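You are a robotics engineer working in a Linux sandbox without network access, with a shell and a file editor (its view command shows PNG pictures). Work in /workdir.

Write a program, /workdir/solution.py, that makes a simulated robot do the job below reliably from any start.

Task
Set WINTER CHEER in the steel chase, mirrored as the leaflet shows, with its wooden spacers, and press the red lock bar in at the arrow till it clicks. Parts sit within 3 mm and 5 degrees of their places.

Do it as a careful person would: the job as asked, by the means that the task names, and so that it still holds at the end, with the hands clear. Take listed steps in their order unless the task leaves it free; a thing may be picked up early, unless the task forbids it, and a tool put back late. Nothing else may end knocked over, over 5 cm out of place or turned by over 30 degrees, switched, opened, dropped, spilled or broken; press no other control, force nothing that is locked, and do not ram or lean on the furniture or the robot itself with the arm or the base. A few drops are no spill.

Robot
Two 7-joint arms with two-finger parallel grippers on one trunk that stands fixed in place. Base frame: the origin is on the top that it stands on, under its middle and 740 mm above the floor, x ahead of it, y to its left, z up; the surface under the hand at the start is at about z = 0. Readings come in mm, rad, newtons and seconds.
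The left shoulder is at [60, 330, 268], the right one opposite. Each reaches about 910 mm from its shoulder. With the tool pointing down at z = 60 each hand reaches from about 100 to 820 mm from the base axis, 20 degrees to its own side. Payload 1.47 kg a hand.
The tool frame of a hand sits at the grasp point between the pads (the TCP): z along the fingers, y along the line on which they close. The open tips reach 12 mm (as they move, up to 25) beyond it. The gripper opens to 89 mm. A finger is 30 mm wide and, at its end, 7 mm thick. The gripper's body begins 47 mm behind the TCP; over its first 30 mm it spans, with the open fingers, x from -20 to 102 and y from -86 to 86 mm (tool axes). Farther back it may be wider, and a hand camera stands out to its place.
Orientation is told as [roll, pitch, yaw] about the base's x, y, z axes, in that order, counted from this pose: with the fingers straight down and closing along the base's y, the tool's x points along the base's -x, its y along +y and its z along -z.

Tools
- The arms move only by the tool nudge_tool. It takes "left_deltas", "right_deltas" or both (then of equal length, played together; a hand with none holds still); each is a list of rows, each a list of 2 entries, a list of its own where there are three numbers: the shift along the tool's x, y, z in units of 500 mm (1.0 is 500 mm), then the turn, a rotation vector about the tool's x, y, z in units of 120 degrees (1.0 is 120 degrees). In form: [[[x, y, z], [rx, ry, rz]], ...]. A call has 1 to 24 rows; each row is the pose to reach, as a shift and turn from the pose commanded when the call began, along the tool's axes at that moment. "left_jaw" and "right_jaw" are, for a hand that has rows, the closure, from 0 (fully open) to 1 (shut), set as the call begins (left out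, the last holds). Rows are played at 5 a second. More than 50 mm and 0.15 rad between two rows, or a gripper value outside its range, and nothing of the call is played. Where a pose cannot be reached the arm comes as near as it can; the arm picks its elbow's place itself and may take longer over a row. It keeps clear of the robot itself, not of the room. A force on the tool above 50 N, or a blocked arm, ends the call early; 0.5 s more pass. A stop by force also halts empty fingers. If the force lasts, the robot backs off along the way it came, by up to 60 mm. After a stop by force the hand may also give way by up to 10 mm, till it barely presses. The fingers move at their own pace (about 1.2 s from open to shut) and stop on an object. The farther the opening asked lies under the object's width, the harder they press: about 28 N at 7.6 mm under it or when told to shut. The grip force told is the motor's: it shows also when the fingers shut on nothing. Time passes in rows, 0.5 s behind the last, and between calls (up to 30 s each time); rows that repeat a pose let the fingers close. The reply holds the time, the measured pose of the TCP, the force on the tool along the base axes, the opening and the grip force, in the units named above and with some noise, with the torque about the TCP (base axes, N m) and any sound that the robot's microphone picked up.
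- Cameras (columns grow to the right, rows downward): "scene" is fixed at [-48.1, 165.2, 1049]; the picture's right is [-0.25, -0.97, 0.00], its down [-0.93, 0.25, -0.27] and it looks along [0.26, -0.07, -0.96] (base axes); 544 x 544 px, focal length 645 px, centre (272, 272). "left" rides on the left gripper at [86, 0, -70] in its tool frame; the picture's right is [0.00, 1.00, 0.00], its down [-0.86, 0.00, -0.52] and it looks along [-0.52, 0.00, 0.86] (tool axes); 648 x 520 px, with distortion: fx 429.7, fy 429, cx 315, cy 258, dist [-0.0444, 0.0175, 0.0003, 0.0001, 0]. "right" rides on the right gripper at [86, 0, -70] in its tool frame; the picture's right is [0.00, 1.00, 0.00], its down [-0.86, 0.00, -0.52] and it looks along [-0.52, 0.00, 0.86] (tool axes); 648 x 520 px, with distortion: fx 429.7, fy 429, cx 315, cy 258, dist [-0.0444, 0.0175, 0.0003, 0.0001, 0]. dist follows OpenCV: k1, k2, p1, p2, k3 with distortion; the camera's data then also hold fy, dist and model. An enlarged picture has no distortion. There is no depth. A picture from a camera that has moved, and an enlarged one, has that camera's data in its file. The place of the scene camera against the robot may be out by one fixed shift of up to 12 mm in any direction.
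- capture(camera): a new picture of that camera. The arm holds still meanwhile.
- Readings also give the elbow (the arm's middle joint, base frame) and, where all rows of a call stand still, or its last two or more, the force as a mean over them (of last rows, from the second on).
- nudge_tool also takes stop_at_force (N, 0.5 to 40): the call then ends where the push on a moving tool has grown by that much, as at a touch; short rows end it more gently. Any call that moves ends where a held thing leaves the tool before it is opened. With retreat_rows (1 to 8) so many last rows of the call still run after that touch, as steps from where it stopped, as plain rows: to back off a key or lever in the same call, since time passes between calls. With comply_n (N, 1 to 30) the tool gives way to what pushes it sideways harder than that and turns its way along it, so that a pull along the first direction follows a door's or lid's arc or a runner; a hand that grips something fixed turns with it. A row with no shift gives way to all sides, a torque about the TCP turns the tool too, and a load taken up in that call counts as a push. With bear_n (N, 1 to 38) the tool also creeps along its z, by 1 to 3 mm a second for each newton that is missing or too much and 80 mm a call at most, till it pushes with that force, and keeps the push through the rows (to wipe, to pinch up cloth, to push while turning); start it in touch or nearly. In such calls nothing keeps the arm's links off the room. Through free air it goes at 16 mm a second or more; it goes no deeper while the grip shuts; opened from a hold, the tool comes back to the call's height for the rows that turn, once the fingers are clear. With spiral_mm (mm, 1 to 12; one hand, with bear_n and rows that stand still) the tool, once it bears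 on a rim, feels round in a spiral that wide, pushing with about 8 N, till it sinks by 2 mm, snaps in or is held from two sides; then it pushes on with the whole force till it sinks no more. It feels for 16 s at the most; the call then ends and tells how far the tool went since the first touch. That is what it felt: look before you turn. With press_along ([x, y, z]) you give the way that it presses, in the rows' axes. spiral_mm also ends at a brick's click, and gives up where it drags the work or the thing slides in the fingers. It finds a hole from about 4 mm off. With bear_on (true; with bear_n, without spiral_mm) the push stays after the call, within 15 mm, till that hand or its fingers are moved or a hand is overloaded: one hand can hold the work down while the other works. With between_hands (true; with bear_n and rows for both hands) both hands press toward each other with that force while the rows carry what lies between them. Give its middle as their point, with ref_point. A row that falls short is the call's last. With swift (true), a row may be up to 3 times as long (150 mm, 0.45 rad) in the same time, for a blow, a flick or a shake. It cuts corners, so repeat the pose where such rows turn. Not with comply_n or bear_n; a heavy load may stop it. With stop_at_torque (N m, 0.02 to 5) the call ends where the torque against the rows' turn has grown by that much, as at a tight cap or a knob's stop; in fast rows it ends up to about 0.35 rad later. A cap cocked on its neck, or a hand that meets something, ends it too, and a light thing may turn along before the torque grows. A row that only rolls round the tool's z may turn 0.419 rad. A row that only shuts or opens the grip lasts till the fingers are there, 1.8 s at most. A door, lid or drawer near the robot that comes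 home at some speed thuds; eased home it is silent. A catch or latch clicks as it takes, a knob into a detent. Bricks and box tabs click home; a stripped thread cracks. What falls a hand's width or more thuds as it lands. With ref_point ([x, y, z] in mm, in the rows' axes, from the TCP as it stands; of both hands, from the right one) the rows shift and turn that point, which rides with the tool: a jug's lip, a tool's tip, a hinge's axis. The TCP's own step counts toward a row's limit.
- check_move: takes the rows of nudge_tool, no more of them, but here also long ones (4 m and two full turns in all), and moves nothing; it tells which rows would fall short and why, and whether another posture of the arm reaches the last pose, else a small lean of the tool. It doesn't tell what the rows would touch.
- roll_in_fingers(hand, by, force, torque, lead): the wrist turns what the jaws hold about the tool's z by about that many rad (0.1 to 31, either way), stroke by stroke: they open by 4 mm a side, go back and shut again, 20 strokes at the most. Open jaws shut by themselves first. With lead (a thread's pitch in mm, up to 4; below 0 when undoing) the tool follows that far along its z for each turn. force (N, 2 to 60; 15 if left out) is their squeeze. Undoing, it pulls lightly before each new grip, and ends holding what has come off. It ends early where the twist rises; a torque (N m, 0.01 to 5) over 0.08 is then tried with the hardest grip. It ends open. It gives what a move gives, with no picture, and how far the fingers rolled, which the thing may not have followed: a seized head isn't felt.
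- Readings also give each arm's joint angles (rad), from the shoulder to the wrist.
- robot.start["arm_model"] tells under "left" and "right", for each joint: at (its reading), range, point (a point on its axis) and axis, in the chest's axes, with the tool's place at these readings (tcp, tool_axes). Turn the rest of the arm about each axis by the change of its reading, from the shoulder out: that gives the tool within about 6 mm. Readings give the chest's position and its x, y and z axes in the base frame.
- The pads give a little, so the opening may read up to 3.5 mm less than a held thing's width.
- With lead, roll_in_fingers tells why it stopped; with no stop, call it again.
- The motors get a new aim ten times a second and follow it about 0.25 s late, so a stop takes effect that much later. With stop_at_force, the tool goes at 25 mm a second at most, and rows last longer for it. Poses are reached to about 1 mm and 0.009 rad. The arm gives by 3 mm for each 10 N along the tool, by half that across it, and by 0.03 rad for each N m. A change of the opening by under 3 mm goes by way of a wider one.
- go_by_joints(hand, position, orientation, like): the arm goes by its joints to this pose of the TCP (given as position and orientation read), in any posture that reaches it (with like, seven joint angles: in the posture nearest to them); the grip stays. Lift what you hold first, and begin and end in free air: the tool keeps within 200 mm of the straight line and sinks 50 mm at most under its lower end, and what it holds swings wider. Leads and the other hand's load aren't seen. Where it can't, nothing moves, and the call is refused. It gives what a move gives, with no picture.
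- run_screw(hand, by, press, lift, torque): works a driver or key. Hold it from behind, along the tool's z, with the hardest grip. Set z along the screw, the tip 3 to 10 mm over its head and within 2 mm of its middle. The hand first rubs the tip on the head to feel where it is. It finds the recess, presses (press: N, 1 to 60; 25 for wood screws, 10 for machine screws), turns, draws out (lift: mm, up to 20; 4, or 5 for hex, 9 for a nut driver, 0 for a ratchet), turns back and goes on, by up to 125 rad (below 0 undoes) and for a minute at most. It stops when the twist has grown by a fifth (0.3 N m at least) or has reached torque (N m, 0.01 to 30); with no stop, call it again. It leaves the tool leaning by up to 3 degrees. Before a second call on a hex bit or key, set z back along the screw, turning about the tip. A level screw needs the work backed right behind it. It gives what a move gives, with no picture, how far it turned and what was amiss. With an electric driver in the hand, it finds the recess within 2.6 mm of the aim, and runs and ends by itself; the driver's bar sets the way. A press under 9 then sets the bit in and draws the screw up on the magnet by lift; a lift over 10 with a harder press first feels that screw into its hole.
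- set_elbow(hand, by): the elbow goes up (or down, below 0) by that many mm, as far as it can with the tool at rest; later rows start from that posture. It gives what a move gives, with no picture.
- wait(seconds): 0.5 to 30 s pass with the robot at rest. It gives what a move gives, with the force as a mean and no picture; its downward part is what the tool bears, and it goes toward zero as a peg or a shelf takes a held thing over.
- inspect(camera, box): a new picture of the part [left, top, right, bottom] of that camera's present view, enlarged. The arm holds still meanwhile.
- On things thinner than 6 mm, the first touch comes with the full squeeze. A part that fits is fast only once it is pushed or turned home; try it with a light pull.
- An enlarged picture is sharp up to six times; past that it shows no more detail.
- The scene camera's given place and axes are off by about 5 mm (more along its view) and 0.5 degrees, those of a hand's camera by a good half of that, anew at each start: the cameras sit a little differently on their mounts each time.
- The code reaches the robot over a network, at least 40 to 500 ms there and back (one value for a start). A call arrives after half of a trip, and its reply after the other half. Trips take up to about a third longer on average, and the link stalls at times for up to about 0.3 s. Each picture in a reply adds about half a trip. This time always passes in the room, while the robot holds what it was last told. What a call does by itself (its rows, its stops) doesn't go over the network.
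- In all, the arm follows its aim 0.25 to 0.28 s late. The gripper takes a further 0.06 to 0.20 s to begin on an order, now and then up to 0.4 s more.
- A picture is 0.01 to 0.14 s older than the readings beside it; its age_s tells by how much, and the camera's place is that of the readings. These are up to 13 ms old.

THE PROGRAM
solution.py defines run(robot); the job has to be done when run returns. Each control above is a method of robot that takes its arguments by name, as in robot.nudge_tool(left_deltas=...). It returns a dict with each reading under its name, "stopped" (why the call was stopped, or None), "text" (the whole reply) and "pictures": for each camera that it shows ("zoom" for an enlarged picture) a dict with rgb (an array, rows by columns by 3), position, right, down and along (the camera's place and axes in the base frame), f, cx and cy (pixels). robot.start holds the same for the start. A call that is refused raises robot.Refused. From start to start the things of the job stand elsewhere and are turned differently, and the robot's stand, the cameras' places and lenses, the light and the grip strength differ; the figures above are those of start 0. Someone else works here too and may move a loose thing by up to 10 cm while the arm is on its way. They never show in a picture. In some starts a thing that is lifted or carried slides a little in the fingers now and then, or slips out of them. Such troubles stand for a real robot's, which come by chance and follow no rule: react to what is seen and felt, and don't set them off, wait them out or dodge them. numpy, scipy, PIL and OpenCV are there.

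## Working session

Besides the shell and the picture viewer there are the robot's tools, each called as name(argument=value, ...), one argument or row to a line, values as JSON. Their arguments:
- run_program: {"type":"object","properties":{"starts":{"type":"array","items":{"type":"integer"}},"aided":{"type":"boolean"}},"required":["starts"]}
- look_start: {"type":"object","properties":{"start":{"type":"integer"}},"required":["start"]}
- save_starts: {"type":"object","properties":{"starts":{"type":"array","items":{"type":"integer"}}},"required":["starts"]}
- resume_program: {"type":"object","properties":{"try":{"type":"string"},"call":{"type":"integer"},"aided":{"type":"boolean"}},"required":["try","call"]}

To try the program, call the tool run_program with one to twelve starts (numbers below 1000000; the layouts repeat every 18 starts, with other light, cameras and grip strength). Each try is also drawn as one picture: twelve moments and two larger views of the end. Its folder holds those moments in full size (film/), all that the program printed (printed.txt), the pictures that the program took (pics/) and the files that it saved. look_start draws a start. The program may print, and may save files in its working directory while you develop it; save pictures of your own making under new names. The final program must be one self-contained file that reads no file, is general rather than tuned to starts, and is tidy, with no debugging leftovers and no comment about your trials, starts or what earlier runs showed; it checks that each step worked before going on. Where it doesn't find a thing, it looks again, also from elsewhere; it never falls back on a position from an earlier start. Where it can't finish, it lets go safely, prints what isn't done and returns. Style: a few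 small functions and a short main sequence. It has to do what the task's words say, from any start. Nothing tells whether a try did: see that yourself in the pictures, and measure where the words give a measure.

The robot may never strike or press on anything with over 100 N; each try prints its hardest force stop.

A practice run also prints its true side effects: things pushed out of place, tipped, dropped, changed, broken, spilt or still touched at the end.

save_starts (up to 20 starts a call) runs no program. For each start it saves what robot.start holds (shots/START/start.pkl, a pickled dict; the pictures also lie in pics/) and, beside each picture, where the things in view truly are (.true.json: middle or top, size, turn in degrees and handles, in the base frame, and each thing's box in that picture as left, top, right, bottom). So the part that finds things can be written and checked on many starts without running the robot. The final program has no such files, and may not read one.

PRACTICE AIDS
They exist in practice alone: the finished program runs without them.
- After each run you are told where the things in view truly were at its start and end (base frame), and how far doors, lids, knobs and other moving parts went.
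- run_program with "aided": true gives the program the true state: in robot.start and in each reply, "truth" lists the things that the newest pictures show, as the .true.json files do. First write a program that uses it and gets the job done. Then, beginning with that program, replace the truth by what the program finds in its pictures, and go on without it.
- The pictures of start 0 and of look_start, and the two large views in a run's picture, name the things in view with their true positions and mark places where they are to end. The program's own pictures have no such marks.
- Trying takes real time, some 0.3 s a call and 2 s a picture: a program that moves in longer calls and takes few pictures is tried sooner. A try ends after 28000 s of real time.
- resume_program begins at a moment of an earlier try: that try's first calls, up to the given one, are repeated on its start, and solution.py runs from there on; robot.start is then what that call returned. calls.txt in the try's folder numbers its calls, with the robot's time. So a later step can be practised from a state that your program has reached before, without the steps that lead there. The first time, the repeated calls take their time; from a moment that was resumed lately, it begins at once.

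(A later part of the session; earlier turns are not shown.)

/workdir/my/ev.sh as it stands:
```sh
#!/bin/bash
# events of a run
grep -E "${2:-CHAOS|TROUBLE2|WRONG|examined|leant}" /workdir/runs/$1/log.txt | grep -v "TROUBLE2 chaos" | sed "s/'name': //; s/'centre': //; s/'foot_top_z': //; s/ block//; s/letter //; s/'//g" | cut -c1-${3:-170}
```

run_program(
  starts=[131,132,133,134,135,136,137,138,139,140,141,142],
)

```text
start 131: the program ran to its end; ended at 920 s after 619 calls; force stops 0; side effects: none; picture: runs/026_start131/film.png
truly, at the start (base frame, mm): steel chase middle [259.0, -42.0, 8.0], turned -96.0 degrees; letter w block middle [441.0, -377.0, 12.0], turned 2.0 degrees; letter i block middle [386.0, 202.0, 12.0], turned 77.0 degrees; letter n block middle [432.0, -155.0, 12.0], turned 101.0 degrees; letter t block middle [136.0, -258.0, 10.0], turned 57.0 degrees; letter e block middle [66.0, -73.0, 10.0], turned -82.0 degrees; letter r block middle [277.0, -251.0, 12.0], turned -176.0 degrees; spacing block middle [495.0, 200.0, 7.0], turned 65.0 degrees; letter c block middle [128.0, -66.0, 10.0], turned -174.0 degrees; letter h block middle [433.0, 40.0, 12.0], turned 136.0 degrees; letter e block middle [301.0, 166.0, 12.0], turned 82.0 degrees; letter e block middle [299.0, -191.0, 12.0], turned 71.0 degrees; letter r block middle [136.0, 83.0, 10.0], turned -134.0 degrees; spacing block middle [366.0, -402.0, 8.0], turned -58.0 degrees; spacing bar middle [369.0, -29.0, 8.0], turned -93.0 degrees; lock bar middle [354.0, 252.0, 10.0], turned 89.0 degrees
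truly, at the end (base frame, mm): steel chase middle [259.0, -42.0, 8.0], turned -96.0 degrees; letter w block middle [284.0, -110.0, 20.0], turned -96.0 degrees; letter i block middle [286.0, -83.0, 20.0], turned 84.0 degrees; letter n block middle [288.0, -63.0, 20.0], turned -96.0 degrees; letter t block middle [291.0, -38.0, 20.0], turned -96.0 degrees; letter e block middle [232.0, -23.0, 20.0], turned -96.0 degrees; letter r block middle [234.0, 1.0, 20.0], turned -96.0 degrees; spacing block middle [236.0, 22.0, 17.0], turned -96.0 degrees; letter c block middle [224.0, -97.0, 20.0], turned -96.0 degrees; letter h block middle [227.0, -71.0, 20.0], turned -96.0 degrees; letter e block middle [293.0, -14.0, 20.0], turned -96.0 degrees; letter e block middle [228.0, -46.0, 20.0], turned -96.0 degrees; letter r block middle [295.0, 11.0, 20.0], turned -96.0 degrees; spacing block middle [221.0, -117.0, 17.0], turned 84.0 degrees; spacing bar middle [259.0, -50.0, 16.0], turned 84.0 degrees; lock bar middle [268.0, 43.0, 18.0], turned -96.0 degrees

start 132: the program ran to its end; ended at 1041 s after 691 calls; force stops 0; side effects: none; picture: runs/026_start132/film.png
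truly, at the start (base frame, mm): steel chase middle [313.0, 11.0, 8.0], turned -83.0 degrees; letter w block middle [355.0, -148.0, 12.0], turned 163.0 degrees; letter i block middle [110.0, -17.0, 10.0], turned -11.0 degrees; letter n block middle [287.0, -356.0, 11.0], turned -3.0 degrees; letter t block middle [222.0, -169.0, 12.0], turned 134.0 degrees; letter e block middle [495.0, 362.0, 12.0], turned 67.0 degrees; letter r block middle [386.0, -234.0, 12.0], turned 138.0 degrees; spacing block middle [419.0, 107.0, 9.0], turned 177.0 degrees; letter c block middle [131.0, -164.0, 10.0], turned -103.0 degrees; letter h block middle [446.0, -33.0, 12.0], turned -6.0 degrees; letter e block middle [358.0, 181.0, 12.0], turned -32.0 degrees; letter e block middle [481.0, -116.0, 12.0], turned -124.0 degrees; letter r block middle [285.0, 213.0, 12.0], turned -2.0 degrees; spacing block middle [176.0, -238.0, 7.0], turned -57.0 degrees; spacing bar middle [485.0, 119.0, 8.0], turned 101.0 degrees; lock bar middle [465.0, 254.0, 10.0], turned -82.0 degrees
truly, at the end (base frame, mm): steel chase middle [313.0, 11.0, 8.0], turned -83.0 degrees; letter w block middle [351.0, -50.0, 20.0], turned -83.0 degrees; letter i block middle [348.0, -23.0, 20.0], turned 97.0 degrees; letter n block middle [345.0, -3.0, 20.0], turned -83.0 degrees; letter t block middle [342.0, 22.0, 20.0], turned -83.0 degrees; letter e block middle [284.0, 0.0, 20.0], turned -83.0 degrees; letter r block middle [336.0, 70.0, 20.0], turned -83.0 degrees; spacing block middle [293.0, -71.0, 17.0], turned 97.0 degrees; letter c block middle [289.0, -51.0, 20.0], turned -83.0 degrees; letter h block middle [287.0, -25.0, 20.0], turned -83.0 degrees; letter e block middle [339.0, 45.0, 20.0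], turned -83.0 degrees; letter e block middle [280.0, 22.0, 20.0], turned -83.0 degrees; letter r block middle [277.0, 47.0, 20.0], turned -83.0 degrees; spacing block middle [275.0, 67.0, 17.0], turned 97.0 degrees; spacing bar middle [314.0, 3.0, 16.0], turned -83.0 degrees; lock bar middle [302.0, 96.0, 18.0], turned -83.0 degrees

start 133: the program ran to its end; ended at 808 s after 502 calls; force stops 0; side effects: none; picture: runs/026_start133/film.png
truly, at the start (base frame, mm): steel chase middle [270.0, -60.0, 8.0], turned -89.0 degrees; letter w block middle [306.0, -301.0, 12.0], turned 132.0 degrees; letter i block middle [412.0, 153.0, 12.0], turned 51.0 degrees; letter n block middle [61.0, -169.0, 10.0], turned 63.0 degrees; letter t block middle [424.0, -169.0, 12.0], turned -90.0 degrees; letter e block middle [171.0, 266.0, 12.0], turned 112.0 degrees; letter r block middle [224.0, -363.0, 12.0], turned -163.0 degrees; spacing block middle [442.0, 2.0, 9.0], turned -70.0 degrees; letter c block middle [435.0, -50.0, 12.0], turned -175.0 degrees; letter h block middle [191.0, 83.0, 12.0], turned 0.0 degrees; letter e block middle [362.0, 83.0, 12.0], turned -8.0 degrees; letter e block middle [467.0, -356.0, 11.0], turned 127.0 degrees; letter r block middle [152.0, -173.0, 11.0], turned -110.0 degrees; spacing block middle [284.0, -236.0, 9.0], turned -66.0 degrees; spacing bar middle [386.0, -50.0, 8.0], turned -95.0 degrees; lock bar middle [341.0, 200.0, 10.0], turned -19.0 degrees
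truly, at the end (base frame, mm): steel chase middle [270.0, -60.0, 8.0], turned -89.0 degrees; letter w block middle [302.0, -125.0, 20.0], turned -89.0 degrees; letter i block middle [301.0, -97.0, 20.0], turned -89.0 degrees; letter n block middle [301.0, -77.0, 20.0], turned -89.0 degrees; letter t block middle [301.0, -52.0, 20.0], turned -89.0 degrees; letter e block middle [239.0, -44.0, 20.0], turned -89.0 degrees; letter r block middle [300.0, -4.0, 20.0], turned -89.0 degrees; spacing block middle [239.0, 1.0, 17.0], turned 91.0 degrees; letter c block middle [241.0, -118.0, 20.0], turned -89.0 degrees; letter h block middle [241.0, -92.0, 20.0], turned -89.0 degrees; letter e block middle [240.0, -67.0, 20.0], turned -89.0 degrees; letter e block middle [300.0, -28.0, 20.0], turned -89.0 degrees; letter r block middle [239.0, -19.0, 20.0], turned -89.0 degrees; spacing block middle [241.0, -139.0, 17.0], turned 91.0 degrees; spacing bar middle [271.0, -68.0, 16.0], turned 91.0 degrees; lock bar middle [269.0, 26.0, 18.0], turned -89.0 degrees

start 134: the program ran to its end; ended at 1320 s after 839 calls; force stops 0; side effects: none; picture: runs/026_start134/film.png
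truly, at the start (base frame, mm): steel chase middle [275.0, -9.0, 8.0], turned -89.0 degrees; letter w block middle [321.0, -326.0, 12.0], turned -42.0 degrees; letter i block middle [272.0, 211.0, 12.0], turned -174.0 degrees; letter n block middle [129.0, -9.0, 10.0], turned 52.0 degrees; letter t block middle [183.0, -162.0, 10.0], turned 124.0 degrees; letter e block middle [119.0, 64.0, 10.0], turned 177.0 degrees; letter r block middle [495.0, -357.0, 11.0], turned 165.0 degrees; spacing block middle [52.0, 106.0, 7.0], turned 142.0 degrees; letter c block middle [401.0, -260.0, 12.0], turned 111.0 degrees; letter h block middle [444.0, -114.0, 12.0], turned -177.0 degrees; letter e block middle [357.0, 286.0, 12.0], turned -122.0 degrees; letter e block middle [541.0, -298.0, 10.0], turned 84.0 degrees; letter r block middle [534.0, 282.0, 10.0], turned -58.0 degrees; spacing block middle [301.0, -155.0, 9.0], turned -26.0 degrees; spacing bar middle [458.0, 5.0, 8.0], turned 61.0 degrees; lock bar middle [327.0, 182.0, 10.0], turned -10.0 degrees
truly, at the end (base frame, mm): steel chase middle [275.0, -9.0, 8.0], turned -89.0 degrees; letter w block middle [307.0, -74.0, 20.0], turned -89.0 degrees; letter i block middle [307.0, -46.0, 20.0], turned 91.0 degrees; letter n block middle [306.0, -26.0, 20.0], turned -89.0 degrees; letter t block middle [306.0, -1.0, 20.0], turned -89.0 degrees; letter e block middle [245.0, 6.0, 20.0], turned -89.0 degrees; letter r block middle [245.0, 31.0, 20.0], turned -89.0 degrees; spacing block middle [244.0, 52.0, 17.0], turned -89.0 degrees; letter c block middle [246.0, -67.0, 20.0], turned -89.0 degrees; letter h block middle [245.0, -41.0, 20.0], turned -89.0 degrees; letter e block middle [305.0, 23.0, 20.0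], turned -89.0 degrees; letter e block middle [245.0, -17.0, 20.0], turned -89.0 degrees; letter r block middle [305.0, 47.0, 20.0], turned -89.0 degrees; spacing block middle [246.0, -88.0, 17.0], turned 91.0 degrees; spacing bar middle [276.0, -17.0, 16.0], turned -89.0 degrees; lock bar middle [273.0, 77.0, 18.0], turned -89.0 degrees

start 135: the program ran to its end; ended at 939 s after 563 calls; force stops 0; side effects: none; picture: runs/026_start135/film.png
truly, at the start (base frame, mm): steel chase middle [321.0, -23.0, 8.0], turned -91.0 degrees; letter w block middle [429.0, -249.0, 12.0], turned 80.0 degrees; letter i block middle [488.0, 30.0, 12.0], turned 56.0 degrees; letter n block middle [194.0, -341.0, 10.0], turned -174.0 degrees; letter t block middle [168.0, -139.0, 10.0], turned 76.0 degrees; letter e block middle [323.0, 157.0, 12.0], turned -88.0 degrees; letter r block middle [264.0, -370.0, 10.0], turned 99.0 degrees; spacing block middle [179.0, 164.0, 7.0], turned 105.0 degrees; letter c block middle [527.0, -288.0, 10.0], turned 45.0 degrees; letter h block middle [434.0, 128.0, 12.0], turned -68.0 degrees; letter e block middle [533.0, 256.0, 10.0], turned -37.0 degrees; letter e block middle [310.0, -288.0, 12.0], turned -97.0 degrees; letter r block middle [405.0, 218.0, 12.0], turned -99.0 degrees; spacing block middle [251.0, -172.0, 9.0], turned 94.0 degrees; spacing bar middle [426.0, 4.0, 8.0], turned -94.0 degrees; lock bar middle [392.0, 304.0, 10.0], turned -100.0 degrees
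truly, at the end (base frame, mm): steel chase middle [321.0, -23.0, 8.0], turned -91.0 degrees; letter w block middle [351.0, -89.0, 20.0], turned -91.0 degrees; letter i block middle [351.0, -62.0, 20.0], turned -91.0 degrees; letter n block middle [352.0, -42.0, 20.0], turned 89.0 degrees; letter t block middle [352.0, -17.0, 20.0], turned -91.0 degrees; letter e block middle [352.0, 7.0, 20.0], turned -91.0 degrees; letter r block middle [292.0, 18.0, 20.0], turned -91.0 degrees; spacing block middle [292.0, 39.0, 17.0], turned -91.0 degrees; letter c block middle [290.0, -81.0, 20.0], turned -91.0 degrees; letter h block middle [290.0, -54.0, 20.0], turned -91.0 degrees; letter e block middle [291.0, -7.0, 20.0], turned -91.0 degrees; letter e block middle [290.0, -30.0, 20.0], turned -91.0 degrees; letter r block middle [353.0, 32.0, 20.0], turned -91.0 degrees; spacing block middle [289.0, -101.0, 17.0], turned -91.0 degrees; spacing bar middle [322.0, -32.0, 16.0], turned 89.0 degrees; lock bar middle [323.0, 62.0, 18.0], turned -91.0 degrees

start 136: the program ran to its end; ended at 1279 s after 696 calls; force stops 0; side effects: none; picture: runs/026_start136/film.png
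truly, at the start (base frame, mm): steel chase middle [216.0, 30.0, 8.0], turned -91.0 degrees; letter w block middle [51.0, -118.0, 10.0], turned 179.0 degrees; letter i block middle [241.0, 267.0, 12.0], turned 128.0 degrees; letter n block middle [257.0, -136.0, 12.0], turned 122.0 degrees; letter t block middle [382.0, 41.0, 12.0], turned 95.0 degrees; letter e block middle [80.0, 237.0, 10.0], turned -51.0 degrees; letter r block middle [222.0, -318.0, 10.0], turned 49.0 degrees; spacing block middle [353.0, 216.0, 9.0], turned 168.0 degrees; letter c block middle [202.0, 190.0, 12.0], turned 116.0 degrees; letter h block middle [440.0, 287.0, 10.0], turned -60.0 degrees; letter e block middle [14.0, 199.0, 10.0], turned 151.0 degrees; letter e block middle [106.0, -218.0, 11.0], turned -170.0 degrees; letter r block middle [100.0, 30.0, 11.0], turned -29.0 degrees; spacing block middle [333.0, -194.0, 9.0], turned -94.0 degrees; spacing bar middle [324.0, 94.0, 8.0], turned -93.0 degrees; lock bar middle [246.0, 368.0, 10.0], turned -95.0 degrees
truly, at the end (base frame, mm): steel chase middle [216.0, 30.0, 8.0], turned -91.0 degrees; letter w block middle [246.0, -36.0, 20.0], turned -91.0 degrees; letter i block middle [246.0, -9.0, 20.0], turned 89.0 degrees; letter n block middle [246.0, 11.0, 20.0], turned -91.0 degrees; letter t block middle [247.0, 36.0, 20.0], turned -91.0 degrees; letter e block middle [186.0, 46.0, 20.0], turned -91.0 degrees; letter r block middle [247.0, 84.0, 20.0], turned -91.0 degrees; spacing block middle [187.0, 91.0, 17.0], turned -91.0 degrees; letter c block middle [185.0, -28.0, 20.0], turned -91.0 degrees; letter h block middle [186.0, -2.0, 20.0], turned -91.0 degrees; letter e block middle [186.0, 23.0, 20.0], turned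 -91.0 degrees; letter e block middle [247.0, 60.0, 20.0], turned -91.0 degrees; letter r block middle [186.0, 70.0, 20.0], turned -91.0 degrees; spacing block middle [185.0, -48.0, 17.0], turned 89.0 degrees; spacing bar middle [216.0, 21.0, 16.0], turned 89.0 degrees; lock bar middle [217.0, 115.0, 18.0], turned -91.0 degrees

start 137: the program ran to its end; ended at 1024 s after 597 calls; force stops 0; side effects: none; picture: runs/026_start137/film.png
truly, at the start (base frame, mm): steel chase middle [351.0, 4.0, 8.0], turned -89.0 degrees; letter w block middle [97.0, -93.0, 10.0], turned 5.0 degrees; letter i block middle [281.0, 161.0, 12.0], turned 77.0 degrees; letter n block middle [375.0, -444.0, 10.0], turned -92.0 degrees; letter t block middle [197.0, -294.0, 10.0], turned -27.0 degrees; letter e block middle [421.0, 307.0, 12.0], turned 24.0 degrees; letter r block middle [427.0, -218.0, 12.0], turned -164.0 degrees; spacing block middle [136.0, 88.0, 7.0], turned -27.0 degrees; letter c block middle [284.0, -315.0, 12.0], turned -147.0 degrees; letter h block middle [467.0, -87.0, 12.0], turned 38.0 degrees; letter e block middle [347.0, 169.0, 12.0], turned 150.0 degrees; letter e block middle [364.0, -343.0, 11.0], turned -126.0 degrees; letter r block middle [127.0, -6.0, 10.0], turned -75.0 degrees; spacing block middle [152.0, -207.0, 7.0], turned 113.0 degrees; spacing bar middle [443.0, 197.0, 8.0], turned -56.0 degrees; lock bar middle [336.0, 262.0, 10.0], turned 15.0 degrees
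truly, at the end (base frame, mm): steel chase middle [351.0, 3.0, 8.0], turned -89.0 degrees; letter w block middle [383.0, -61.0, 20.0], turned -89.0 degrees; letter i block middle [382.0, -34.0, 20.0], turned -89.0 degrees; letter n block middle [382.0, -14.0, 20.0], turned -89.0 degrees; letter t block middle [382.0, 11.0, 20.0], turned -89.0 degrees; letter e block middle [381.0, 35.0, 20.0], turned -89.0 degrees; letter r block middle [381.0, 60.0, 20.0], turned -89.0 degrees; spacing block middle [322.0, -75.0, 17.0], turned 91.0 degrees; letter c block middle [322.0, -55.0, 20.0], turned -89.0 degrees; letter h block middle [321.0, -29.0, 20.0], turned -89.0 degrees; letter e block middle [321.0, 19.0, 20.0], turned -88.0 degrees; letter e block middle [321.0, -4.0, 20.0], turned -88.0 degrees; letter r block middle [320.0, 44.0, 20.0], turned -89.0 degrees; spacing block middle [320.0, 65.0, 17.0], turned -89.0 degrees; spacing bar middle [352.0, -5.0, 16.0], turned 91.0 degrees; lock bar middle [350.0, 89.0, 18.0], turned -89.0 degrees

start 138: the program ran to its end; ended at 791 s after 551 calls; force stops 0; side effects: none; picture: runs/026_start138/film.png
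truly, at the start (base frame, mm): steel chase middle [303.0, -84.0, 8.0], turned -92.0 degrees; letter w block middle [334.0, -337.0, 12.0], turned -99.0 degrees; letter i block middle [370.0, 159.0, 12.0], turned -37.0 degrees; letter n block middle [84.0, -89.0, 10.0], turned 42.0 degrees; letter t block middle [340.0, -259.0, 12.0], turned 40.0 degrees; letter e block middle [191.0, -215.0, 10.0], turned 37.0 degrees; letter r block middle [528.0, -443.0, 10.0], turned -122.0 degrees; spacing block middle [417.0, -33.0, 9.0], turned -59.0 degrees; letter c block middle [508.0, -374.0, 11.0], turned 70.0 degrees; letter h block middle [484.0, 46.0, 12.0], turned 50.0 degrees; letter e block middle [433.0, 120.0, 12.0], turned 17.0 degrees; letter e block middle [268.0, -454.0, 11.0], turned -22.0 degrees; letter r block middle [93.0, 74.0, 10.0], turned 67.0 degrees; spacing block middle [184.0, -284.0, 7.0], turned 97.0 degrees; spacing bar middle [489.0, -178.0, 8.0], turned -82.0 degrees; lock bar middle [387.0, 57.0, 10.0], turned 94.0 degrees
truly, at the end (base frame, mm): steel chase middle [303.0, -84.0, 8.0], turned -92.0 degrees; letter w block middle [332.0, -151.0, 20.0], turned -92.0 degrees; letter i block middle [333.0, -124.0, 20.0], turned -92.0 degrees; letter n block middle [333.0, -104.0, 20.0], turned -92.0 degrees; letter t block middle [334.0, -78.0, 20.0], turned -92.0 degrees; letter e block middle [273.0, -68.0, 20.0], turned -92.0 degrees; letter r block middle [336.0, -30.0, 20.0], turned -92.0 degrees; spacing block middle [270.0, -162.0, 17.0], turned 88.0 degrees; letter c block middle [272.0, -141.0, 20.0], turned -92.0 degrees; letter h block middle [272.0, -115.0, 20.0], turned -92.0 degrees; letter e block middle [335.0, -55.0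, 20.0], turned -92.0 degrees; letter e block middle [273.0, -90.0, 20.0], turned -92.0 degrees; letter r block middle [275.0, -43.0, 20.0], turned -92.0 degrees; spacing block middle [276.0, -22.0, 17.0], turned -93.0 degrees; spacing bar middle [304.0, -93.0, 16.0], turned 88.0 degrees; lock bar middle [307.0, 1.0, 18.0], turned -92.0 degrees

start 139: the program ran to its end; ended at 831 s after 508 calls; force stops 0; side effects: none; picture: runs/026_start139/film.png
truly, at the start (base frame, mm): steel chase middle [221.0, -82.0, 7.0], turned -8.0 degrees; letter w block middle [390.0, -253.0, 12.0], turned 164.0 degrees; letter i block middle [369.0, -135.0, 12.0], turned 9.0 degrees; letter n block middle [334.0, 78.0, 12.0], turned -176.0 degrees; letter t block middle [486.0, -38.0, 12.0], turned 156.0 degrees; letter e block middle [380.0, 15.0, 12.0], turned -4.0 degrees; letter r block middle [390.0, -439.0, 10.0], turned 166.0 degrees; spacing block middle [214.0, 204.0, 9.0], turned 72.0 degrees; letter c block middle [313.0, -369.0, 10.0], turned -91.0 degrees; letter h block middle [352.0, 223.0, 12.0], turned 58.0 degrees; letter e block middle [452.0, 207.0, 12.0], turned 117.0 degrees; letter e block middle [294.0, -317.0, 12.0], turned -80.0 degrees; letter r block middle [472.0, 125.0, 12.0], turned -154.0 degrees; spacing block middle [227.0, -292.0, 9.0], turned -71.0 degrees; spacing bar middle [429.0, -10.0, 8.0], turned -90.0 degrees; lock bar middle [375.0, 288.0, 10.0], turned -84.0 degrees
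truly, at the end (base frame, mm): steel chase middle [221.0, -82.0, 7.0], turned -8.0 degrees; letter w block middle [290.0, -60.0, 20.0], turned -8.0 degrees; letter i block middle [263.0, -57.0, 19.0], turned 172.0 degrees; letter n block middle [243.0, -54.0, 19.0], turned -8.0 degrees; letter t block middle [218.0, -51.0, 19.0], turned -8.0 degrees; letter e block middle [195.0, -48.0, 18.0], turned -8.0 degrees; letter r block middle [176.0, -106.0, 18.0], turned -7.0 degrees; spacing block middle [295.0, -123.0, 17.0], turned -8.0 degrees; letter c block middle [274.0, -119.0, 19.0], turned -7.0 degrees; letter h block middle [248.0, -116.0, 19.0], turned -7.0 degrees; letter e block middle [224.0, -114.0, 19.0], turned -7.0 degrees; letter e block middle [201.0, -111.0, 19.0], turned -7.0 degrees; letter r block middle [170.0, -45.0, 18.0], turned -8.0 degrees; spacing block middle [156.0, -104.0, 15.0], turned 173.0 degrees; spacing bar middle [229.0, -83.0, 15.0], turned 173.0 degrees; lock bar middle [136.0, -71.0, 16.0], turned -7.0 degrees

start 140: the program ran to its end; ended at 1159 s after 617 calls; force stops 0; side effects: none; picture: runs/026_start140/film.png
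truly, at the start (base frame, mm): steel chase middle [223.0, -163.0, 7.0], turned -1.0 degrees; letter i block middle [297.0, -43.0, 12.0], turned 36.0 degrees; letter n block middle [224.0, -25.0, 12.0], turned -153.0 degrees; letter t block middle [372.0, -433.0, 12.0], turned 138.0 degrees; letter e block middle [429.0, 50.0, 12.0], turned -49.0 degrees; letter r block middle [231.0, -454.0, 12.0], turned 49.0 degrees; spacing block middle [365.0, -257.0, 9.0], turned -60.0 degrees; letter c block middle [454.0, -438.0, 11.0], turned 102.0 degrees; letter h block middle [101.0, -56.0, 10.0], turned -103.0 degrees; letter e block middle [183.0, 56.0, 12.0], turned 79.0 degrees; letter e block middle [427.0, -266.0, 12.0], turned -41.0 degrees; letter r block middle [111.0, 29.0, 10.0], turned 12.0 degrees; spacing bar middle [377.0, -95.0, 8.0], turned 102.0 degrees; lock bar middle [382.0, 124.0, 10.0], turned -88.0 degrees; leaflet middle [576.0, -157.0, 131.0], turned -88.0 degrees; letter f block middle [378.0, -317.0, 12.0], turned -89.0 degrees
truly, at the end (base frame, mm): steel chase middle [223.0, -163.0, 7.0], turned -1.0 degrees; letter w block middle [289.0, -134.0, 20.0], turned -1.0 degrees; letter i block middle [262.0, -133.0, 19.0], turned -1.0 degrees; letter n block middle [241.0, -133.0, 19.0], turned -1.0 degrees; letter t block middle [216.0, -132.0, 19.0], turned -1.0 degrees; letter e block middle [229.0, -193.0, 19.0], turned -1.0 degrees; letter r block middle [168.0, -131.0, 18.0], turned -1.0 degrees; spacing block middle [301.0, -195.0, 17.0], turned 179.0 degrees; letter c block middle [280.0, -194.0, 19.0], turned -1.0 degrees; letter h block middle [254.0, -194.0, 19.0], turned -1.0 degrees; letter e block middle [206.0, -193.0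, 19.0], turned -2.0 degrees; letter e block middle [193.0, -132.0, 18.0], turned -1.0 degrees; letter r block middle [181.0, -192.0, 18.0], turned -1.0 degrees; spacing block middle [161.0, -192.0, 15.0], turned -1.0 degrees; spacing bar middle [231.0, -163.0, 15.0], turned -1.0 degrees; lock bar middle [137.0, -161.0, 16.0], turned -1.0 degrees

start 141: the program ran to its end; ended at 838 s after 579 calls; force stops 0; side effects: none; picture: runs/026_start141/film.png
truly, at the start (base frame, mm): steel chase middle [210.0, -71.0, 7.0], turned 147.0 degrees; letter w block middle [485.0, -265.0, 12.0], turned 145.0 degrees; letter i block middle [517.0, 266.0, 10.0], turned -46.0 degrees; letter n block middle [411.0, 120.0, 12.0], turned 104.0 degrees; letter t block middle [487.0, 141.0, 12.0], turned 11.0 degrees; letter e block middle [396.0, 191.0, 12.0], turned -64.0 degrees; letter r block middle [247.0, -292.0, 12.0], turned 112.0 degrees; spacing block middle [466.0, 318.0, 9.0], turned -82.0 degrees; letter c block middle [232.0, 92.0, 12.0], turned 176.0 degrees; letter h block middle [482.0, -18.0, 12.0], turned -59.0 degrees; letter e block middle [358.0, 124.0, 12.0], turned -8.0 degrees; letter e block middle [211.0, -223.0, 11.0], turned 143.0 degrees; letter r block middle [202.0, 293.0, 11.0], turned 117.0 degrees; spacing block middle [339.0, -292.0, 9.0], turned -16.0 degrees; spacing bar middle [387.0, -56.0, 8.0], turned -114.0 degrees; lock bar middle [389.0, 276.0, 10.0], turned -90.0 degrees
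truly, at the end (base frame, mm): steel chase middle [210.0, -71.0, 7.0], turned 147.0 degrees; letter w block middle [139.0, -61.0, 18.0], turned 147.0 degrees; letter i block middle [162.0, -76.0, 18.0], turned 147.0 degrees; letter n block middle [179.0, -87.0, 19.0], turned 147.0 degrees; letter t block middle [200.0, -100.0, 19.0], turned 147.0 degrees; letter e block middle [219.0, -113.0, 19.0], turned 147.0 degrees; letter r block middle [240.0, -127.0, 19.0], turned 146.0 degrees; spacing block middle [161.0, -3.0, 15.0], turned -33.0 degrees; letter c block middle [178.0, -14.0, 18.0], turned 147.0 degrees; letter h block middle [200.0, -28.0, 18.0], turned 147.0 degrees; letter e block middle [221.0, -41.0, 19.0], turned 147.0 degrees; letter e block middle [240.0, -54.0, 19.0], turned 147.0 degrees; letter r block middle [261.0, -67.0, 19.0], turned 147.0 degrees; spacing block middle [278.0, -79.0, 17.0], turned -33.0 degrees; spacing bar middle [203.0, -67.0, 15.0], turned -33.0 degrees; lock bar middle [282.0, -118.0, 18.0], turned 147.0 degrees

start 142: the program ran to its end; ended at 781 s after 561 calls; force stops 0; side effects: none; picture: runs/026_start142/film.png
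truly, at the start (base frame, mm): steel chase middle [278.0, -55.0, 7.0], turned 1.0 degrees; letter w block middle [423.0, -256.0, 12.0], turned -149.0 degrees; letter i block middle [202.0, 163.0, 11.0], turned 101.0 degrees; letter n block middle [261.0, -161.0, 12.0], turned -107.0 degrees; letter t block middle [177.0, -256.0, 10.0], turned 155.0 degrees; letter e block middle [370.0, 311.0, 12.0], turned -100.0 degrees; letter r block middle [513.0, -357.0, 10.0], turned 44.0 degrees; spacing block middle [536.0, 193.0, 7.0], turned -5.0 degrees; letter c block middle [220.0, -358.0, 11.0], turned 132.0 degrees; letter h block middle [420.0, 194.0, 12.0], turned -95.0 degrees; letter e block middle [367.0, 141.0, 12.0], turned 48.0 degrees; letter e block middle [429.0, -385.0, 10.0], turned -4.0 degrees; letter r block middle [265.0, 58.0, 12.0], turned 164.0 degrees; spacing block middle [175.0, -191.0, 7.0], turned 67.0 degrees; spacing bar middle [419.0, -3.0, 8.0], turned -91.0 degrees; lock bar middle [369.0, 262.0, 10.0], turned -89.0 degrees
truly, at the end (base frame, mm): steel chase middle [278.0, -55.0, 7.0], turned 1.0 degrees; letter w block middle [343.0, -24.0, 20.0], turned 1.0 degrees; letter i block middle [316.0, -24.0, 19.0], turned 1.0 degrees; letter n block middle [296.0, -24.0, 19.0], turned 1.0 degrees; letter t block middle [271.0, -25.0, 19.0], turned 1.0 degrees; letter e block middle [263.0, -86.0, 19.0], turned 1.0 degrees; letter r block middle [238.0, -86.0, 18.0], turned 1.0 degrees; spacing block middle [217.0, -86.0, 15.0], turned -179.0 degrees; letter c block middle [337.0, -85.0, 19.0], turned 1.0 degrees; letter h block middle [311.0, -86.0, 19.0], turned 1.0 degrees; letter e block middle [286.0, -85.0, 19.0], turned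 1.0 degrees; letter e block middle [247.0, -25.0, 18.0], turned 1.0 degrees; letter r block middle [223.0, -25.0, 18.0], turned 1.0 degrees; spacing block middle [357.0, -84.0, 17.0], turned 1.0 degrees; spacing bar middle [287.0, -55.0, 15.0], turned -179.0 degrees; lock bar middle [193.0, -56.0, 16.0], turned 1.0 degrees
```

```bash
cd /workdir; cat runs/026*/printed.txt; cat runs/026_start*/log.txt | grep -E "TROUBLE2|WRONG|leant" | cut -d' ' -f3- | sed -E 's/the [A-Z] /the L /; s/left|right/X/' | cut -c1-70 | sort | uniq -c | sort -rn; grep -h pressed runs/026*/log.txt | tr '\n' ' '; grep -c examined runs/026*/log.txt | tr '\n' ' '; grep -h "read ('N'" runs/026*/log.txt | cut -c1-100; grep -B12 calibrated runs/026_start131/log.txt | grep view
```

```text
      6 the L is not where it was seen
      5 there is no room for the fingers
      2 the lock bar is not seen in the fingers
      2 the hand does not get to the part
      2 stopped (X hand): the held thing left the tool; the commanded pose is 
      1 the spacing bar is not where it was seen
      1 the L is not seen in the fingers
      1 go_by_joints was refused for the X arm: it found no way there; nothing
928 pressed True 0.2 1046 pressed True 0.28 837 pressed True -0.29 1111 pressed True 0.17 839 pressed True -0.5 1078 pressed True 0.11 968 pressed True -0.11 814 pressed True -0.15 836 pressed True -0.37 1045 pressed True 0.41 872 pressed True 0.08 856 pressed True 0.34 runs/026_start131/log.txt:1 runs/026_start132/log.txt:3 runs/026_start133/log.txt:0 runs/026_start134/log.txt:1 runs/026_start135/log.txt:0 runs/026_start136/log.txt:0 runs/026_start137/log.txt:0 runs/026_start138/log.txt:0 runs/026_start139/log.txt:0 runs/026_start140/log.txt:0 runs/026_start141/log.txt:1 runs/026_start142/log.txt:0 150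 read ('N', 0.86, 0.92) ('N', 0.86, 0.92) ('N', 0.84, 0.88)
478 read ('N', 0.58, 0.87) ('N', 0.58, 0.87) ('N', 0.57, 0.85)
481 read ('N', 0.56, 0.84) ('N', 0.56, 0.84) ('N', 0.55, 0.86)
402 read ('N', 0.8, 0.96) ('N', 0.8, 0.96) ('N', 0.78, 0.93)
613 read ('N', 0.73, 0.92) ('N', 0.73, 0.93) ('N', 0.71, 0.9)
616 read ('N', 0.65, 0.9) ('N', 0.65, 0.9) ('N', 0.64, 0.87)
637 read ('N', 0.64, 0.95) ('N', 0.64, 0.95) ('N', 0.63, 0.93)
639 read ('N', 0.58, 0.93) ('N', 0.58, 0.92) ('N', 0.57, 0.92)
215 read ('N', 0.8, 0.9) ('N', 0.8, 0.9) ('N', 0.78, 0.89)
503 read ('N', 0.75, 0.9) ('N', 0.75, 0.9) ('N', 0.74, 0.87)
506 read ('N', 0.74, 0.89) ('N', 0.74, 0.88) ('N', 0.73, 0.87)
242 read ('N', 0.86, 0.74) ('N', 0.86, 0.74) ('N', 0.84, 0.74)
791 read ('N', 0.79, 0.93) ('N', 0.79, 0.93) ('N', 0.79, 0.91)
793 read ('N', 0.82, 0.93) ('N', 0.82, 0.93) ('N', 0.79, 0.91)
811 read ('N', 0.64, 0.93) ('N', 0.64, 0.93) ('N', 0.63, 0.9)
813 read ('N', 0.6, 0.94) ('N', 0.6, 0.94) ('N', 0.59, 0.92)
238 read ('N', 0.81, 0.95) ('N', 0.81, 0.95) ('N', 0.8, 0.95)
430 read ('N', 0.74, 0.91) ('N', 0.74, 0.91) ('N', 0.74, 0.9)
440 read ('N', 0.71, 0.88) ('N', 0.71, 0.89) ('N', 0.71, 0.89)
442 read ('N', 0.7, 0.88) ('N', 0.7, 0.89) ('N', 0.7, 0.92)
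465 read ('N', 0.63, 0.94) ('N', 0.63, 0.94) ('N', 0.63, 0.93)
468 read ('N', 0.59, 0.92) ('N', 0.59, 0.93) ('N', 0.59, 0.93)
226 read ('N', 0.66, 0.92) ('N', 0.66, 0.92) ('N', 0.65, 0.9)
525 read ('N', 0.65, 0.95) ('N', 0.64, 0.95) ('N', 0.63, 0.94)
528 read ('N', 0.59, 0.92) ('N', 0.59, 0.91) ('N', 0.59, 0.87)
306 read ('N', 0.84, 0.91) ('N', 0.84, 0.9) ('N', 0.83, 0.89)
600 read ('N', 0.76, 0.9) ('N', 0.75, 0.9) ('N', 0.75, 0.9)
614 read ('N', 0.79, 0.85) ('N', 0.78, 0.86) ('N', 0.77, 0.86)
622 read ('N', 0.75, 0.92) ('N', 0.75, 0.93) ('N', 0.74, 0.91)
625 read ('N', 0.77, 0.91) ('N', 0.77, 0.92) ('N', 0.77, 0.92)
96 read ('N', 0.83, 0.93) ('N', 0.83, 0.93) ('N', 0.82, 0.9)
412 read ('N', 0.8, 0.93) ('N', 0.8, 0.93) ('N', 0.79, 0.92)
414 read ('N', 0.86, 0.92) ('N', 0.84, 0.92) ('N', 0.82, 0.89)
433 read ('N', 0.75, 0.91) ('N', 0.75, 0.91) ('N', 0.74, 0.89)
435 read ('N', 0.65, 0.92) ('N', 0.65, 0.93) ('N', 0.64, 0.9)
157 read ('N', 0.81, 0.95) ('N', 0.81, 0.94) ('N', 0.8, 0.89)
477 read ('N', 0.61, 0.9) ('N', 0.61, 0.91) ('N', 0.59, 0.91)
479 read ('N', 0.56, 0.92) ('N', 0.56, 0.92) ('N', 0.56, 0.92)
132 read ('N', 0.86, 0.92) ('N', 0.86, 0.92) ('N', 0.83, 0.93)
567 read ('N', 0.63, 0.95) ('N', 0.63, 0.96) ('N', 0.62, 0.95)
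570 read ('N', 0.6, 0.91) ('N', 0.6, 0.91) ('N', 0.6, 0.92)
320 read ('N', 0.82, 0.96) ('N', 0.82, 0.96) ('N', 0.81, 0.94)
467 read ('N', 0.66, 0.94) ('N', 0.66, 0.95) ('N', 0.66, 0.95)
469 read ('N', 0.65, 0.96) ('N', 0.65, 0.97) ('N', 0.64, 0.94)
196 read ('N', 0.79, 0.96) ('N', 0.79, 0.96) ('N', 0.78, 0.94)
477 read ('N', 0.65, 0.96) ('N', 0.65, 0.96) ('N', 0.65, 0.94)
479 read ('N', 0.58, 0.94) ('N', 0.58, 0.94) ('N', 0.57, 0.92)
377 view 35
379 view 36
382 view 37
383 view 38
392 view 41
394 view 42
397 view 43
399 view 44
```

```bash
cd /workdir/my; cat sv.py views.py; python3 sv.py 3 0.7 026_start131:33,34,35,36,37,38; cd ..; for s in $(grep -l -E "no room for|does not get to" runs/026*/log.txt); do echo $s; grep -B4 -E "TROUBLE (there is no room|the hand does not get)" $s | grep -v " view " | cut -c1-200; done
```

```text
from views import *; from mont import mont
ims=[]
for a in sys.argv[3:]:
    run,ns=a.split(':'); ims+=[v.rgb for v in load(run,only=[int(n) for n in ns.split(',')])]
mont(ims,'/workdir/my/a.png',int(sys.argv[1]),float(sys.argv[2]))
import sys,pickle,cv2,numpy as np,types
sys.path.insert(0,'/workdir')
import solution as S
def load(run,tag=None,only=None):
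    out=[]
    with open(f'/workdir/runs/{run}/views.pkl','rb') as f:
        while True:
            try: d=pickle.load(f)
            except EOFError: break
            if tag and not d['tag'].startswith(tag): continue
            if only and d['n'] not in only: continue
            d['raw']['rgb']=cv2.imdecode(d['raw']['rgb'],1)
            n=len(d['robot'])//2
            arm=types.SimpleNamespace(side=d['side'],camera_fix=(d['fix'] if np.ndim(d['fix'])==1 else np.zeros(7)),tool=d['tool'],opening=d['opening'],spheres=lambda:d['robot'][:n],other=types.SimpleNamespace(spheres=lambda:d['robot'][n:]))
            v=S.View(d['raw'],arm); v.d=d; out.append(v)
    return out
def draw(v,parts,k=1,reach=None):
    im=cv2.resize(v.rgb,None,fx=k,fy=k,interpolation=cv2.INTER_CUBIC)
    for p in parts:
        w=p.shape.edge_weights(S.apply(S.inv(p.pose),v.eye)); P=S.apply(p.pose,p.shape.edges[:,0]); u=(v.pixels(P)+.5)*k-.5
        for x,ok in zip(u,(w>0)&v.shows(P)):
            if ok: cv2.circle(im,tuple(np.int32(x*16)),14,(0,255,0),-1,cv2.LINE_AA,4)
    return im
def pp(p): return f"{p.shape.name} {np.round(p.pose[:3,3],2)} rpy {np.round(S.Rotation.from_matrix(p.pose[:3,:3]).as_euler('xyz',degrees=True),2)} like {p.likeness:.2f} sup {p.support:.2f}"
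def mk(d):
    n=len(d['robot'])//2
    arm=types.SimpleNamespace(side=d['side'],camera_fix=d['fix'],tool=d['tool'],opening=d['opening'],spheres=lambda:d['robot'][:n],other=types.SimpleNamespace(spheres=lambda:d['robot'][n:]))
    v=S.View(d['raw'],arm); v.d=d; return v
runs/026_start132/log.txt
902 confirm spacer(175.9 -238.1 -2.3 / -0.1 3.2 122.7) 0.96 0.99; 
903 nudge left 811.1 [-2.    0.08  2.75] -> (179.7 -243.8 49.7 / -179.8 -3.2 -57.1) err [0.15 0.23 0.4 ] F [ 0.6 -0.2 -0.2] w 58.1 0.1 
903 nudge left 812.3 [ 0. -0. 15.] -> (180.7 -243.8 46.1 / -179.9 -3.2 -57.1) err [0. 0. 0.] F [ 0.  -0.2 -0.7] w 58.1 0.0 left hand out of reach, approached as far as the arm can: row 3 (row 3: the a
903 TROUBLE there is no room for the fingers
--
912 confirm spacer(175.6 -237.9 -2.1 / 0.0 -0.1 122.5) 0.96 0.92; 
912 nudge left 827.8 [-0.13  0.1   3.03] -> (180.8 -246.1 48.7 / 179.8 0.1 122.8) err [-0.16  0.11 -0.28] F [ 0.1  0.2 -0.2] w 58.1 0.0 
913 nudge left 828.9 [-0.  0. 15.] -> (180.8 -246.1 48.8 / 179.8 0.1 122.8) err [0. 0. 0.] F [0.5 0.2 0.2] w 58.1 0.0 left hand out of reach, approached as far as the arm can: row 2 (row 2: the arm wo
913 TROUBLE there is no room for the fingers
--
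935 confirm spacer(175.7 -237.8 -2.7 / 0.1 2.3 123.0) 0.96 0.96; 
936 nudge left 865.1 [-1.28  0.07  3.26] -> (180.1 -244.1 49.7 / 179.9 -2.1 -57.1) err [0.16 0.13 0.92] F [ 0.   0.7 -0.3] w 58.1 0.1 
936 nudge left 866.2 [ 0.  0. 15.] -> (180.1 -244.6 47.4 / 179.9 -2.1 -57.1) err [0. 0. 0.] F [-0.1  0.1 -0.1] w 58.1 0.0 left hand out of reach, approached as far as the arm can: row 2 (row 2: the ar
936 TROUBLE there is no room for the fingers
--
959 confirm spacer(175.5 -237.9 -2.1 / 0.0 -0.1 122.3) 0.95 0.93; 
959 nudge left 903.4 [ 0.03 -0.35  3.07] -> (180.7 -245.7 49.3 / 179.9 0.2 122.6) err [-0.07  0.55  0.35] F [ 0.  -0.1 -0.3] w 58.0 0.0 
960 nudge left 904.4 [ 0.  0. 15.] -> (180.7 -245.6 48.3 / 179.9 0.2 122.6) err [0. 0. 0.] F [-0.2 -1.1 -0.2] w 58.0 0.0 left hand out of reach, approached as far as the arm can: row 2 (row 2: the arm
960 TROUBLE there is no room for the fingers
runs/026_start135/log.txt
430 read ('N', 0.74, 0.91) ('N', 0.74, 0.91) ('N', 0.74, 0.9)
430 confirm N(194.2 -340.6 -2.1 / 0.1 -0.6 6.5) 0.93 0.86; 
431 nudge left 359.6 [-1.1   0.81 21.96] -> (190.2 -340.3 65.0 / -179.9 -0.4 6.4) err [0. 0. 0.] F [ 0.6 -0.1  0.3] w 58.0 0.2 left hand out of reach, approached as far as the arm can: row 2 (row 2: t
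431 TROUBLE the hand does not get to the part
runs/026_start136/log.txt
590 read ('E', 0.82, 0.96) ('E', 0.82, 0.95) ('F', 0.63, 0.75)
590 confirm E(80.8 237.9 -1.8 / 0.2 0.1 -51.2) 0.96 0.96; 
591 nudge right 509.0 [15.1   0.04 21.31] -> (59.4 221.6 53.9 / 179.6 20.1 -141.2) err [0. 0. 0.] F [-0.7  0.5 -0.2] w 38.2 0.0 right hand out of reach, approached as far as the arm can: row 2 (row 2:
591 TROUBLE the hand does not get to the part
--
1015 nudge right 1164.2 [-1.4  -0.31 24.15] -> (208.4 362.4 52.0 / 176.2 -2.4 -5.3) err [-0.38 -2.68 -0.17] F [-0.7 -0.7 -0.3] w 32.0 0.0 
1019 confirm lock bar(246.1 366.5 0.2 / 2.3 -4.0 -95.5) 0.99 0.94; 
1019 nudge right 1166.2 [ 0.55 -0.55  3.75] -> (208.4 362.4 52.1 / 176.2 -2.3 -5.4) err [0. 0. 0.] F [-1.  -0.3  0. ] w 32.0 0.0 right hand out of reach, approached as far as the arm can: row 1 (row 1
1019 TROUBLE there is no room for the fingers
```

View /workdir/my/a.png

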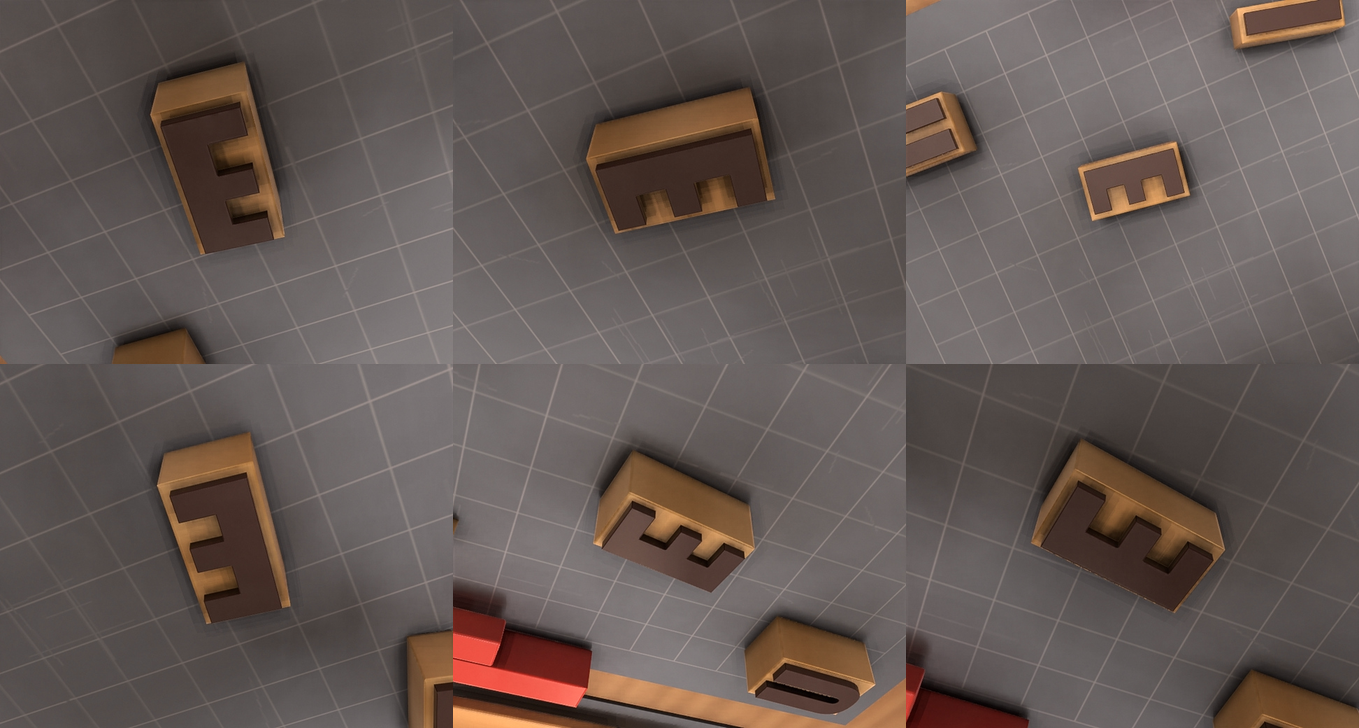

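```bash
cd /workdir; grep -h -i "out of reach" runs/026_start13[256]/calls.txt | cut -c1-400 | head -5; head -3 runs/026_start132/calls.txt | cut -c1-200; grep -h "out of reach" runs/02[3-6]*/log.txt | cut -c1-260; my/ev.sh 026_start132 "PLAN|TROUBLE2|examined" 150 | tail -22
```

```text
1 4.3 s go_by_joints
2 9.2 s go_by_joints
3 9.3 s capture
525 nudge right 599.1 [15.   -2.07 21.39] -> (58.0 220.6 51.1 / 179.6 20.0 -141.2) err [0. 0. 0.] F [ 0.3  0.7 -0.1] w 38.4 0.0 right hand out of reach, approached as far as the arm can: row 2 (row 2: the arm would meet the robot's body; 
719 nudge left 774.4 [-0.  0. 15.] -> (179.6 -244.4 47.7 / -179.6 -3.0 -57.7) err [0. 0. 0.] F [-0.5  1.3  0.3] w 58.0 0.1 left hand out of reach, approached as far as the arm can: row 2 (row 2: the arm would meet the robot's body; s
729 nudge left 790.0 [ 0.  0. 15.] -> (180.0 -244.5 47.0 / 179.7 -3.3 -57.2) err [0. 0. 0.] F [-0.2 -0.1 -0.5] w 57.8 0.0 left hand out of reach, approached as far as the arm can: row 2 (row 2: the arm would meet the robot's body; s
759 nudge left 832.8 [-0. -0. 15.] -> (180.6 -247.7 49.3 / 179.9 -0.6 122.3) err [0. 0. 0.] F [-0.4  1.  -0.6] w 58.0 0.0 left hand out of reach, approached as far as the arm can: row 1 (row 1: the arm would meet the robot's body; s
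786 nudge left 878.0 [-0.  0. 15.] -> (181.6 -245.7 47.6 / 180.0 0.1 122.5) err [0. 0. 0.] F [0.  0.2 0.2] w 58.0 0.0 left hand out of reach, approached as far as the arm can: row 2 (row 2: the arm would meet the robot's body; s
903 nudge left 812.3 [ 0. -0. 15.] -> (180.7 -243.8 46.1 / -179.9 -3.2 -57.1) err [0. 0. 0.] F [ 0.  -0.2 -0.7] w 58.1 0.0 left hand out of reach, approached as far as the arm can: row 3 (row 3: the arm would meet the robot's body; s
913 nudge left 828.9 [-0.  0. 15.] -> (180.8 -246.1 48.8 / 179.8 0.1 122.8) err [0. 0. 0.] F [0.5 0.2 0.2] w 58.1 0.0 left hand out of reach, approached as far as the arm can: row 2 (row 2: the arm would meet the robot's body; s
936 nudge left 866.2 [ 0.  0. 15.] -> (180.1 -244.6 47.4 / 179.9 -2.1 -57.1) err [0. 0. 0.] F [-0.1  0.1 -0.1] w 58.1 0.0 left hand out of reach, approached as far as the arm can: row 2 (row 2: the arm would meet the robot's body; s
960 nudge left 904.4 [ 0.  0. 15.] -> (180.7 -245.6 48.3 / 179.9 0.2 122.6) err [0. 0. 0.] F [-0.2 -1.1 -0.2] w 58.0 0.0 left hand out of reach, approached as far as the arm can: row 2 (row 2: the arm would meet the robot's body; s
431 nudge left 359.6 [-1.1   0.81 21.96] -> (190.2 -340.3 65.0 / -179.9 -0.4 6.4) err [0. 0. 0.] F [ 0.6 -0.1  0.3] w 58.0 0.2 left hand out of reach, approached as far as the arm can: row 2 (row 2: the arm would meet the robot's body; s
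591 nudge right 509.0 [15.1   0.04 21.31] -> (59.4 221.6 53.9 / 179.6 20.1 -141.2) err [0. 0. 0.] F [-0.7  0.5 -0.2] w 38.2 0.0 right hand out of reach, approached as far as the arm can: row 2 (row 2: the arm would meet the robot's body; 
1019 nudge right 1166.2 [ 0.55 -0.55  3.75] -> (208.4 362.4 52.1 / 176.2 -2.3 -5.4) err [0. 0. 0.] F [-1.  -0.3  0. ] w 32.0 0.0 right hand out of reach, approached as far as the arm can: row 1 (row 1: the arm is stretched; short by 4.0 mm
613 nudge left 476.8 [-0.22 -0.15 -4.86] -> (222.2 -359.8 77.6 / -178.2 2.5 -47.5) err [0. 0. 0.] F [ 0.4 -0.1  0.2] w 42.0 25.8 left hand out of reach, approached as far as the arm can: row 1 (row 1: the arm is stretched; short by 6.0 mm 
686 PLAN E(358.3 182.4 4.0 / -0.6 -0.3 -32.9) 0.97 0.84; left (-5.8 -0.0 37.2 / 180.0 0.0 -0.0) 1.43 direct
714 PLAN R(385.3 -232.0 1.9 / 0.1 4.1 138.4) 0.85 0.72; right (-4.1 0.0 37.2 / 180.0 0.0 180.0) 1.15 direct
743 PLAN spacer(418.5 107.9 0.8 / -0.8 0.1 -3.1) 0.96 0.91; left (-9.8 -0.0 36.1 / 180.0 0.0 -0.0) 1.19 direct
767 PLAN C(134.7 -164.7 -0.6 / 0.5 -1.1 -102.6) 0.97 0.93; left (-4.2 0.0 37.2 / 180.0 0.0 180.0) 2.15 direct
793 PLAN H(442.5 -30.9 0.4 / -2.8 -0.5 -6.2) 0.97 0.93; left (-4.0 -0.0 37.2 / 180.0 0.0 -0.0) 1.15 direct
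815 PLAN E(493.3 362.3 4.1 / -0.6 -1.1 66.6) 0.96 0.88; left (-5.9 0.0 37.2 / 180.0 0.0 180.0) 1.91 direct
843 PLAN E(479.8 -117.4 2.6 / 0.2 0.2 -123.9) 0.97 0.91; right (-5.9 0.0 37.2 / 180.0 0.0 180.0) 2.41 direct
870 PLAN R(284.7 214.7 4.8 / -0.6 0.9 -2.3) 0.93 0.90; left (-4.0 -0.0 37.2 / 180.0 0.0 -0.0) 1.3 direct
897 PLAN spacer(179.7 -239.2 -2.0 / 1.1 0.8 121.9) 0.95 0.89; left (-9.8 0.0 36.1 / 180.0 0.0 180.0) 3.38 direct
904 TROUBLE2 there is no room for the fingers
907 PLAN spacer(175.9 -238.1 -2.3 / -0.1 3.2 122.7) 0.95 0.89; left (-9.8 -0.0 36.1 / 180.0 0.0 -0.0) 3.79 direct
913 TROUBLE2 there is no room for the fingers
928 examined 3 spacer(175.9 -238.1 -1.8 / -0.0 1.9 122.4) 0.96 0.78; spacer*[18. 42. 15.](177.0 -239.7 -0.2 / -0.5 15.2 122.2) 0.92 0.60; 
931 PLAN spacer(175.9 -238.1 -1.8 / -0.0 1.9 122.4) 0.96 0.78; left (-9.8 0.0 36.1 / 180.0 0.0 180.0) 6.76 direct
937 TROUBLE2 there is no room for the fingers
950 examined 3 spacer(176.2 -237.9 -1.8 / -0.3 1.8 122.2) 0.96 0.75; spacer*[18. 42. 15.](177.2 -239.7 -0.1 / -0.5 15.6 122.3) 0.92 0.57; 
953 PLAN spacer(176.2 -237.9 -1.8 / -0.3 1.8 122.2) 0.96 0.75; left (-9.8 -0.0 36.1 / 180.0 0.0 -0.0) 6.81 direct
960 TROUBLE2 there is no room for the fingers
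975 examined 3 spacer(176.1 -237.9 -2.1 / -0.5 1.7 122.3) 0.96 0.76; spacer*[18. 42. 15.](177.2 -239.6 -0.5 / -0.9 15.8 121.7) 0.92 0.60; 
979 PLAN spacer(176.1 -237.9 -2.1 / -0.5 1.7 122.3) 0.96 0.76; left (-0.0 -0.0 33.2 / -180.0 0.0 -90.0) 2.01 (445.0 -7.0 0.0 / 0.0 0.0 0.0)
1000 PLAN spacer(445.3 -7.9 1.2 / -0.7 -0.2 0.1) 0.96 0.76; left (-9.8 -0.0 36.1 / 180.0 0.0 -0.0) 1.23 direct
1023 PLAN lock bar(467.4 252.2 -0.0 / 0.7 -0.9 -82.3) 0.99 0.86; left (-16.5 -0.0 35.0 / 180.0 0.0 -0.0) 1.68 direct
```

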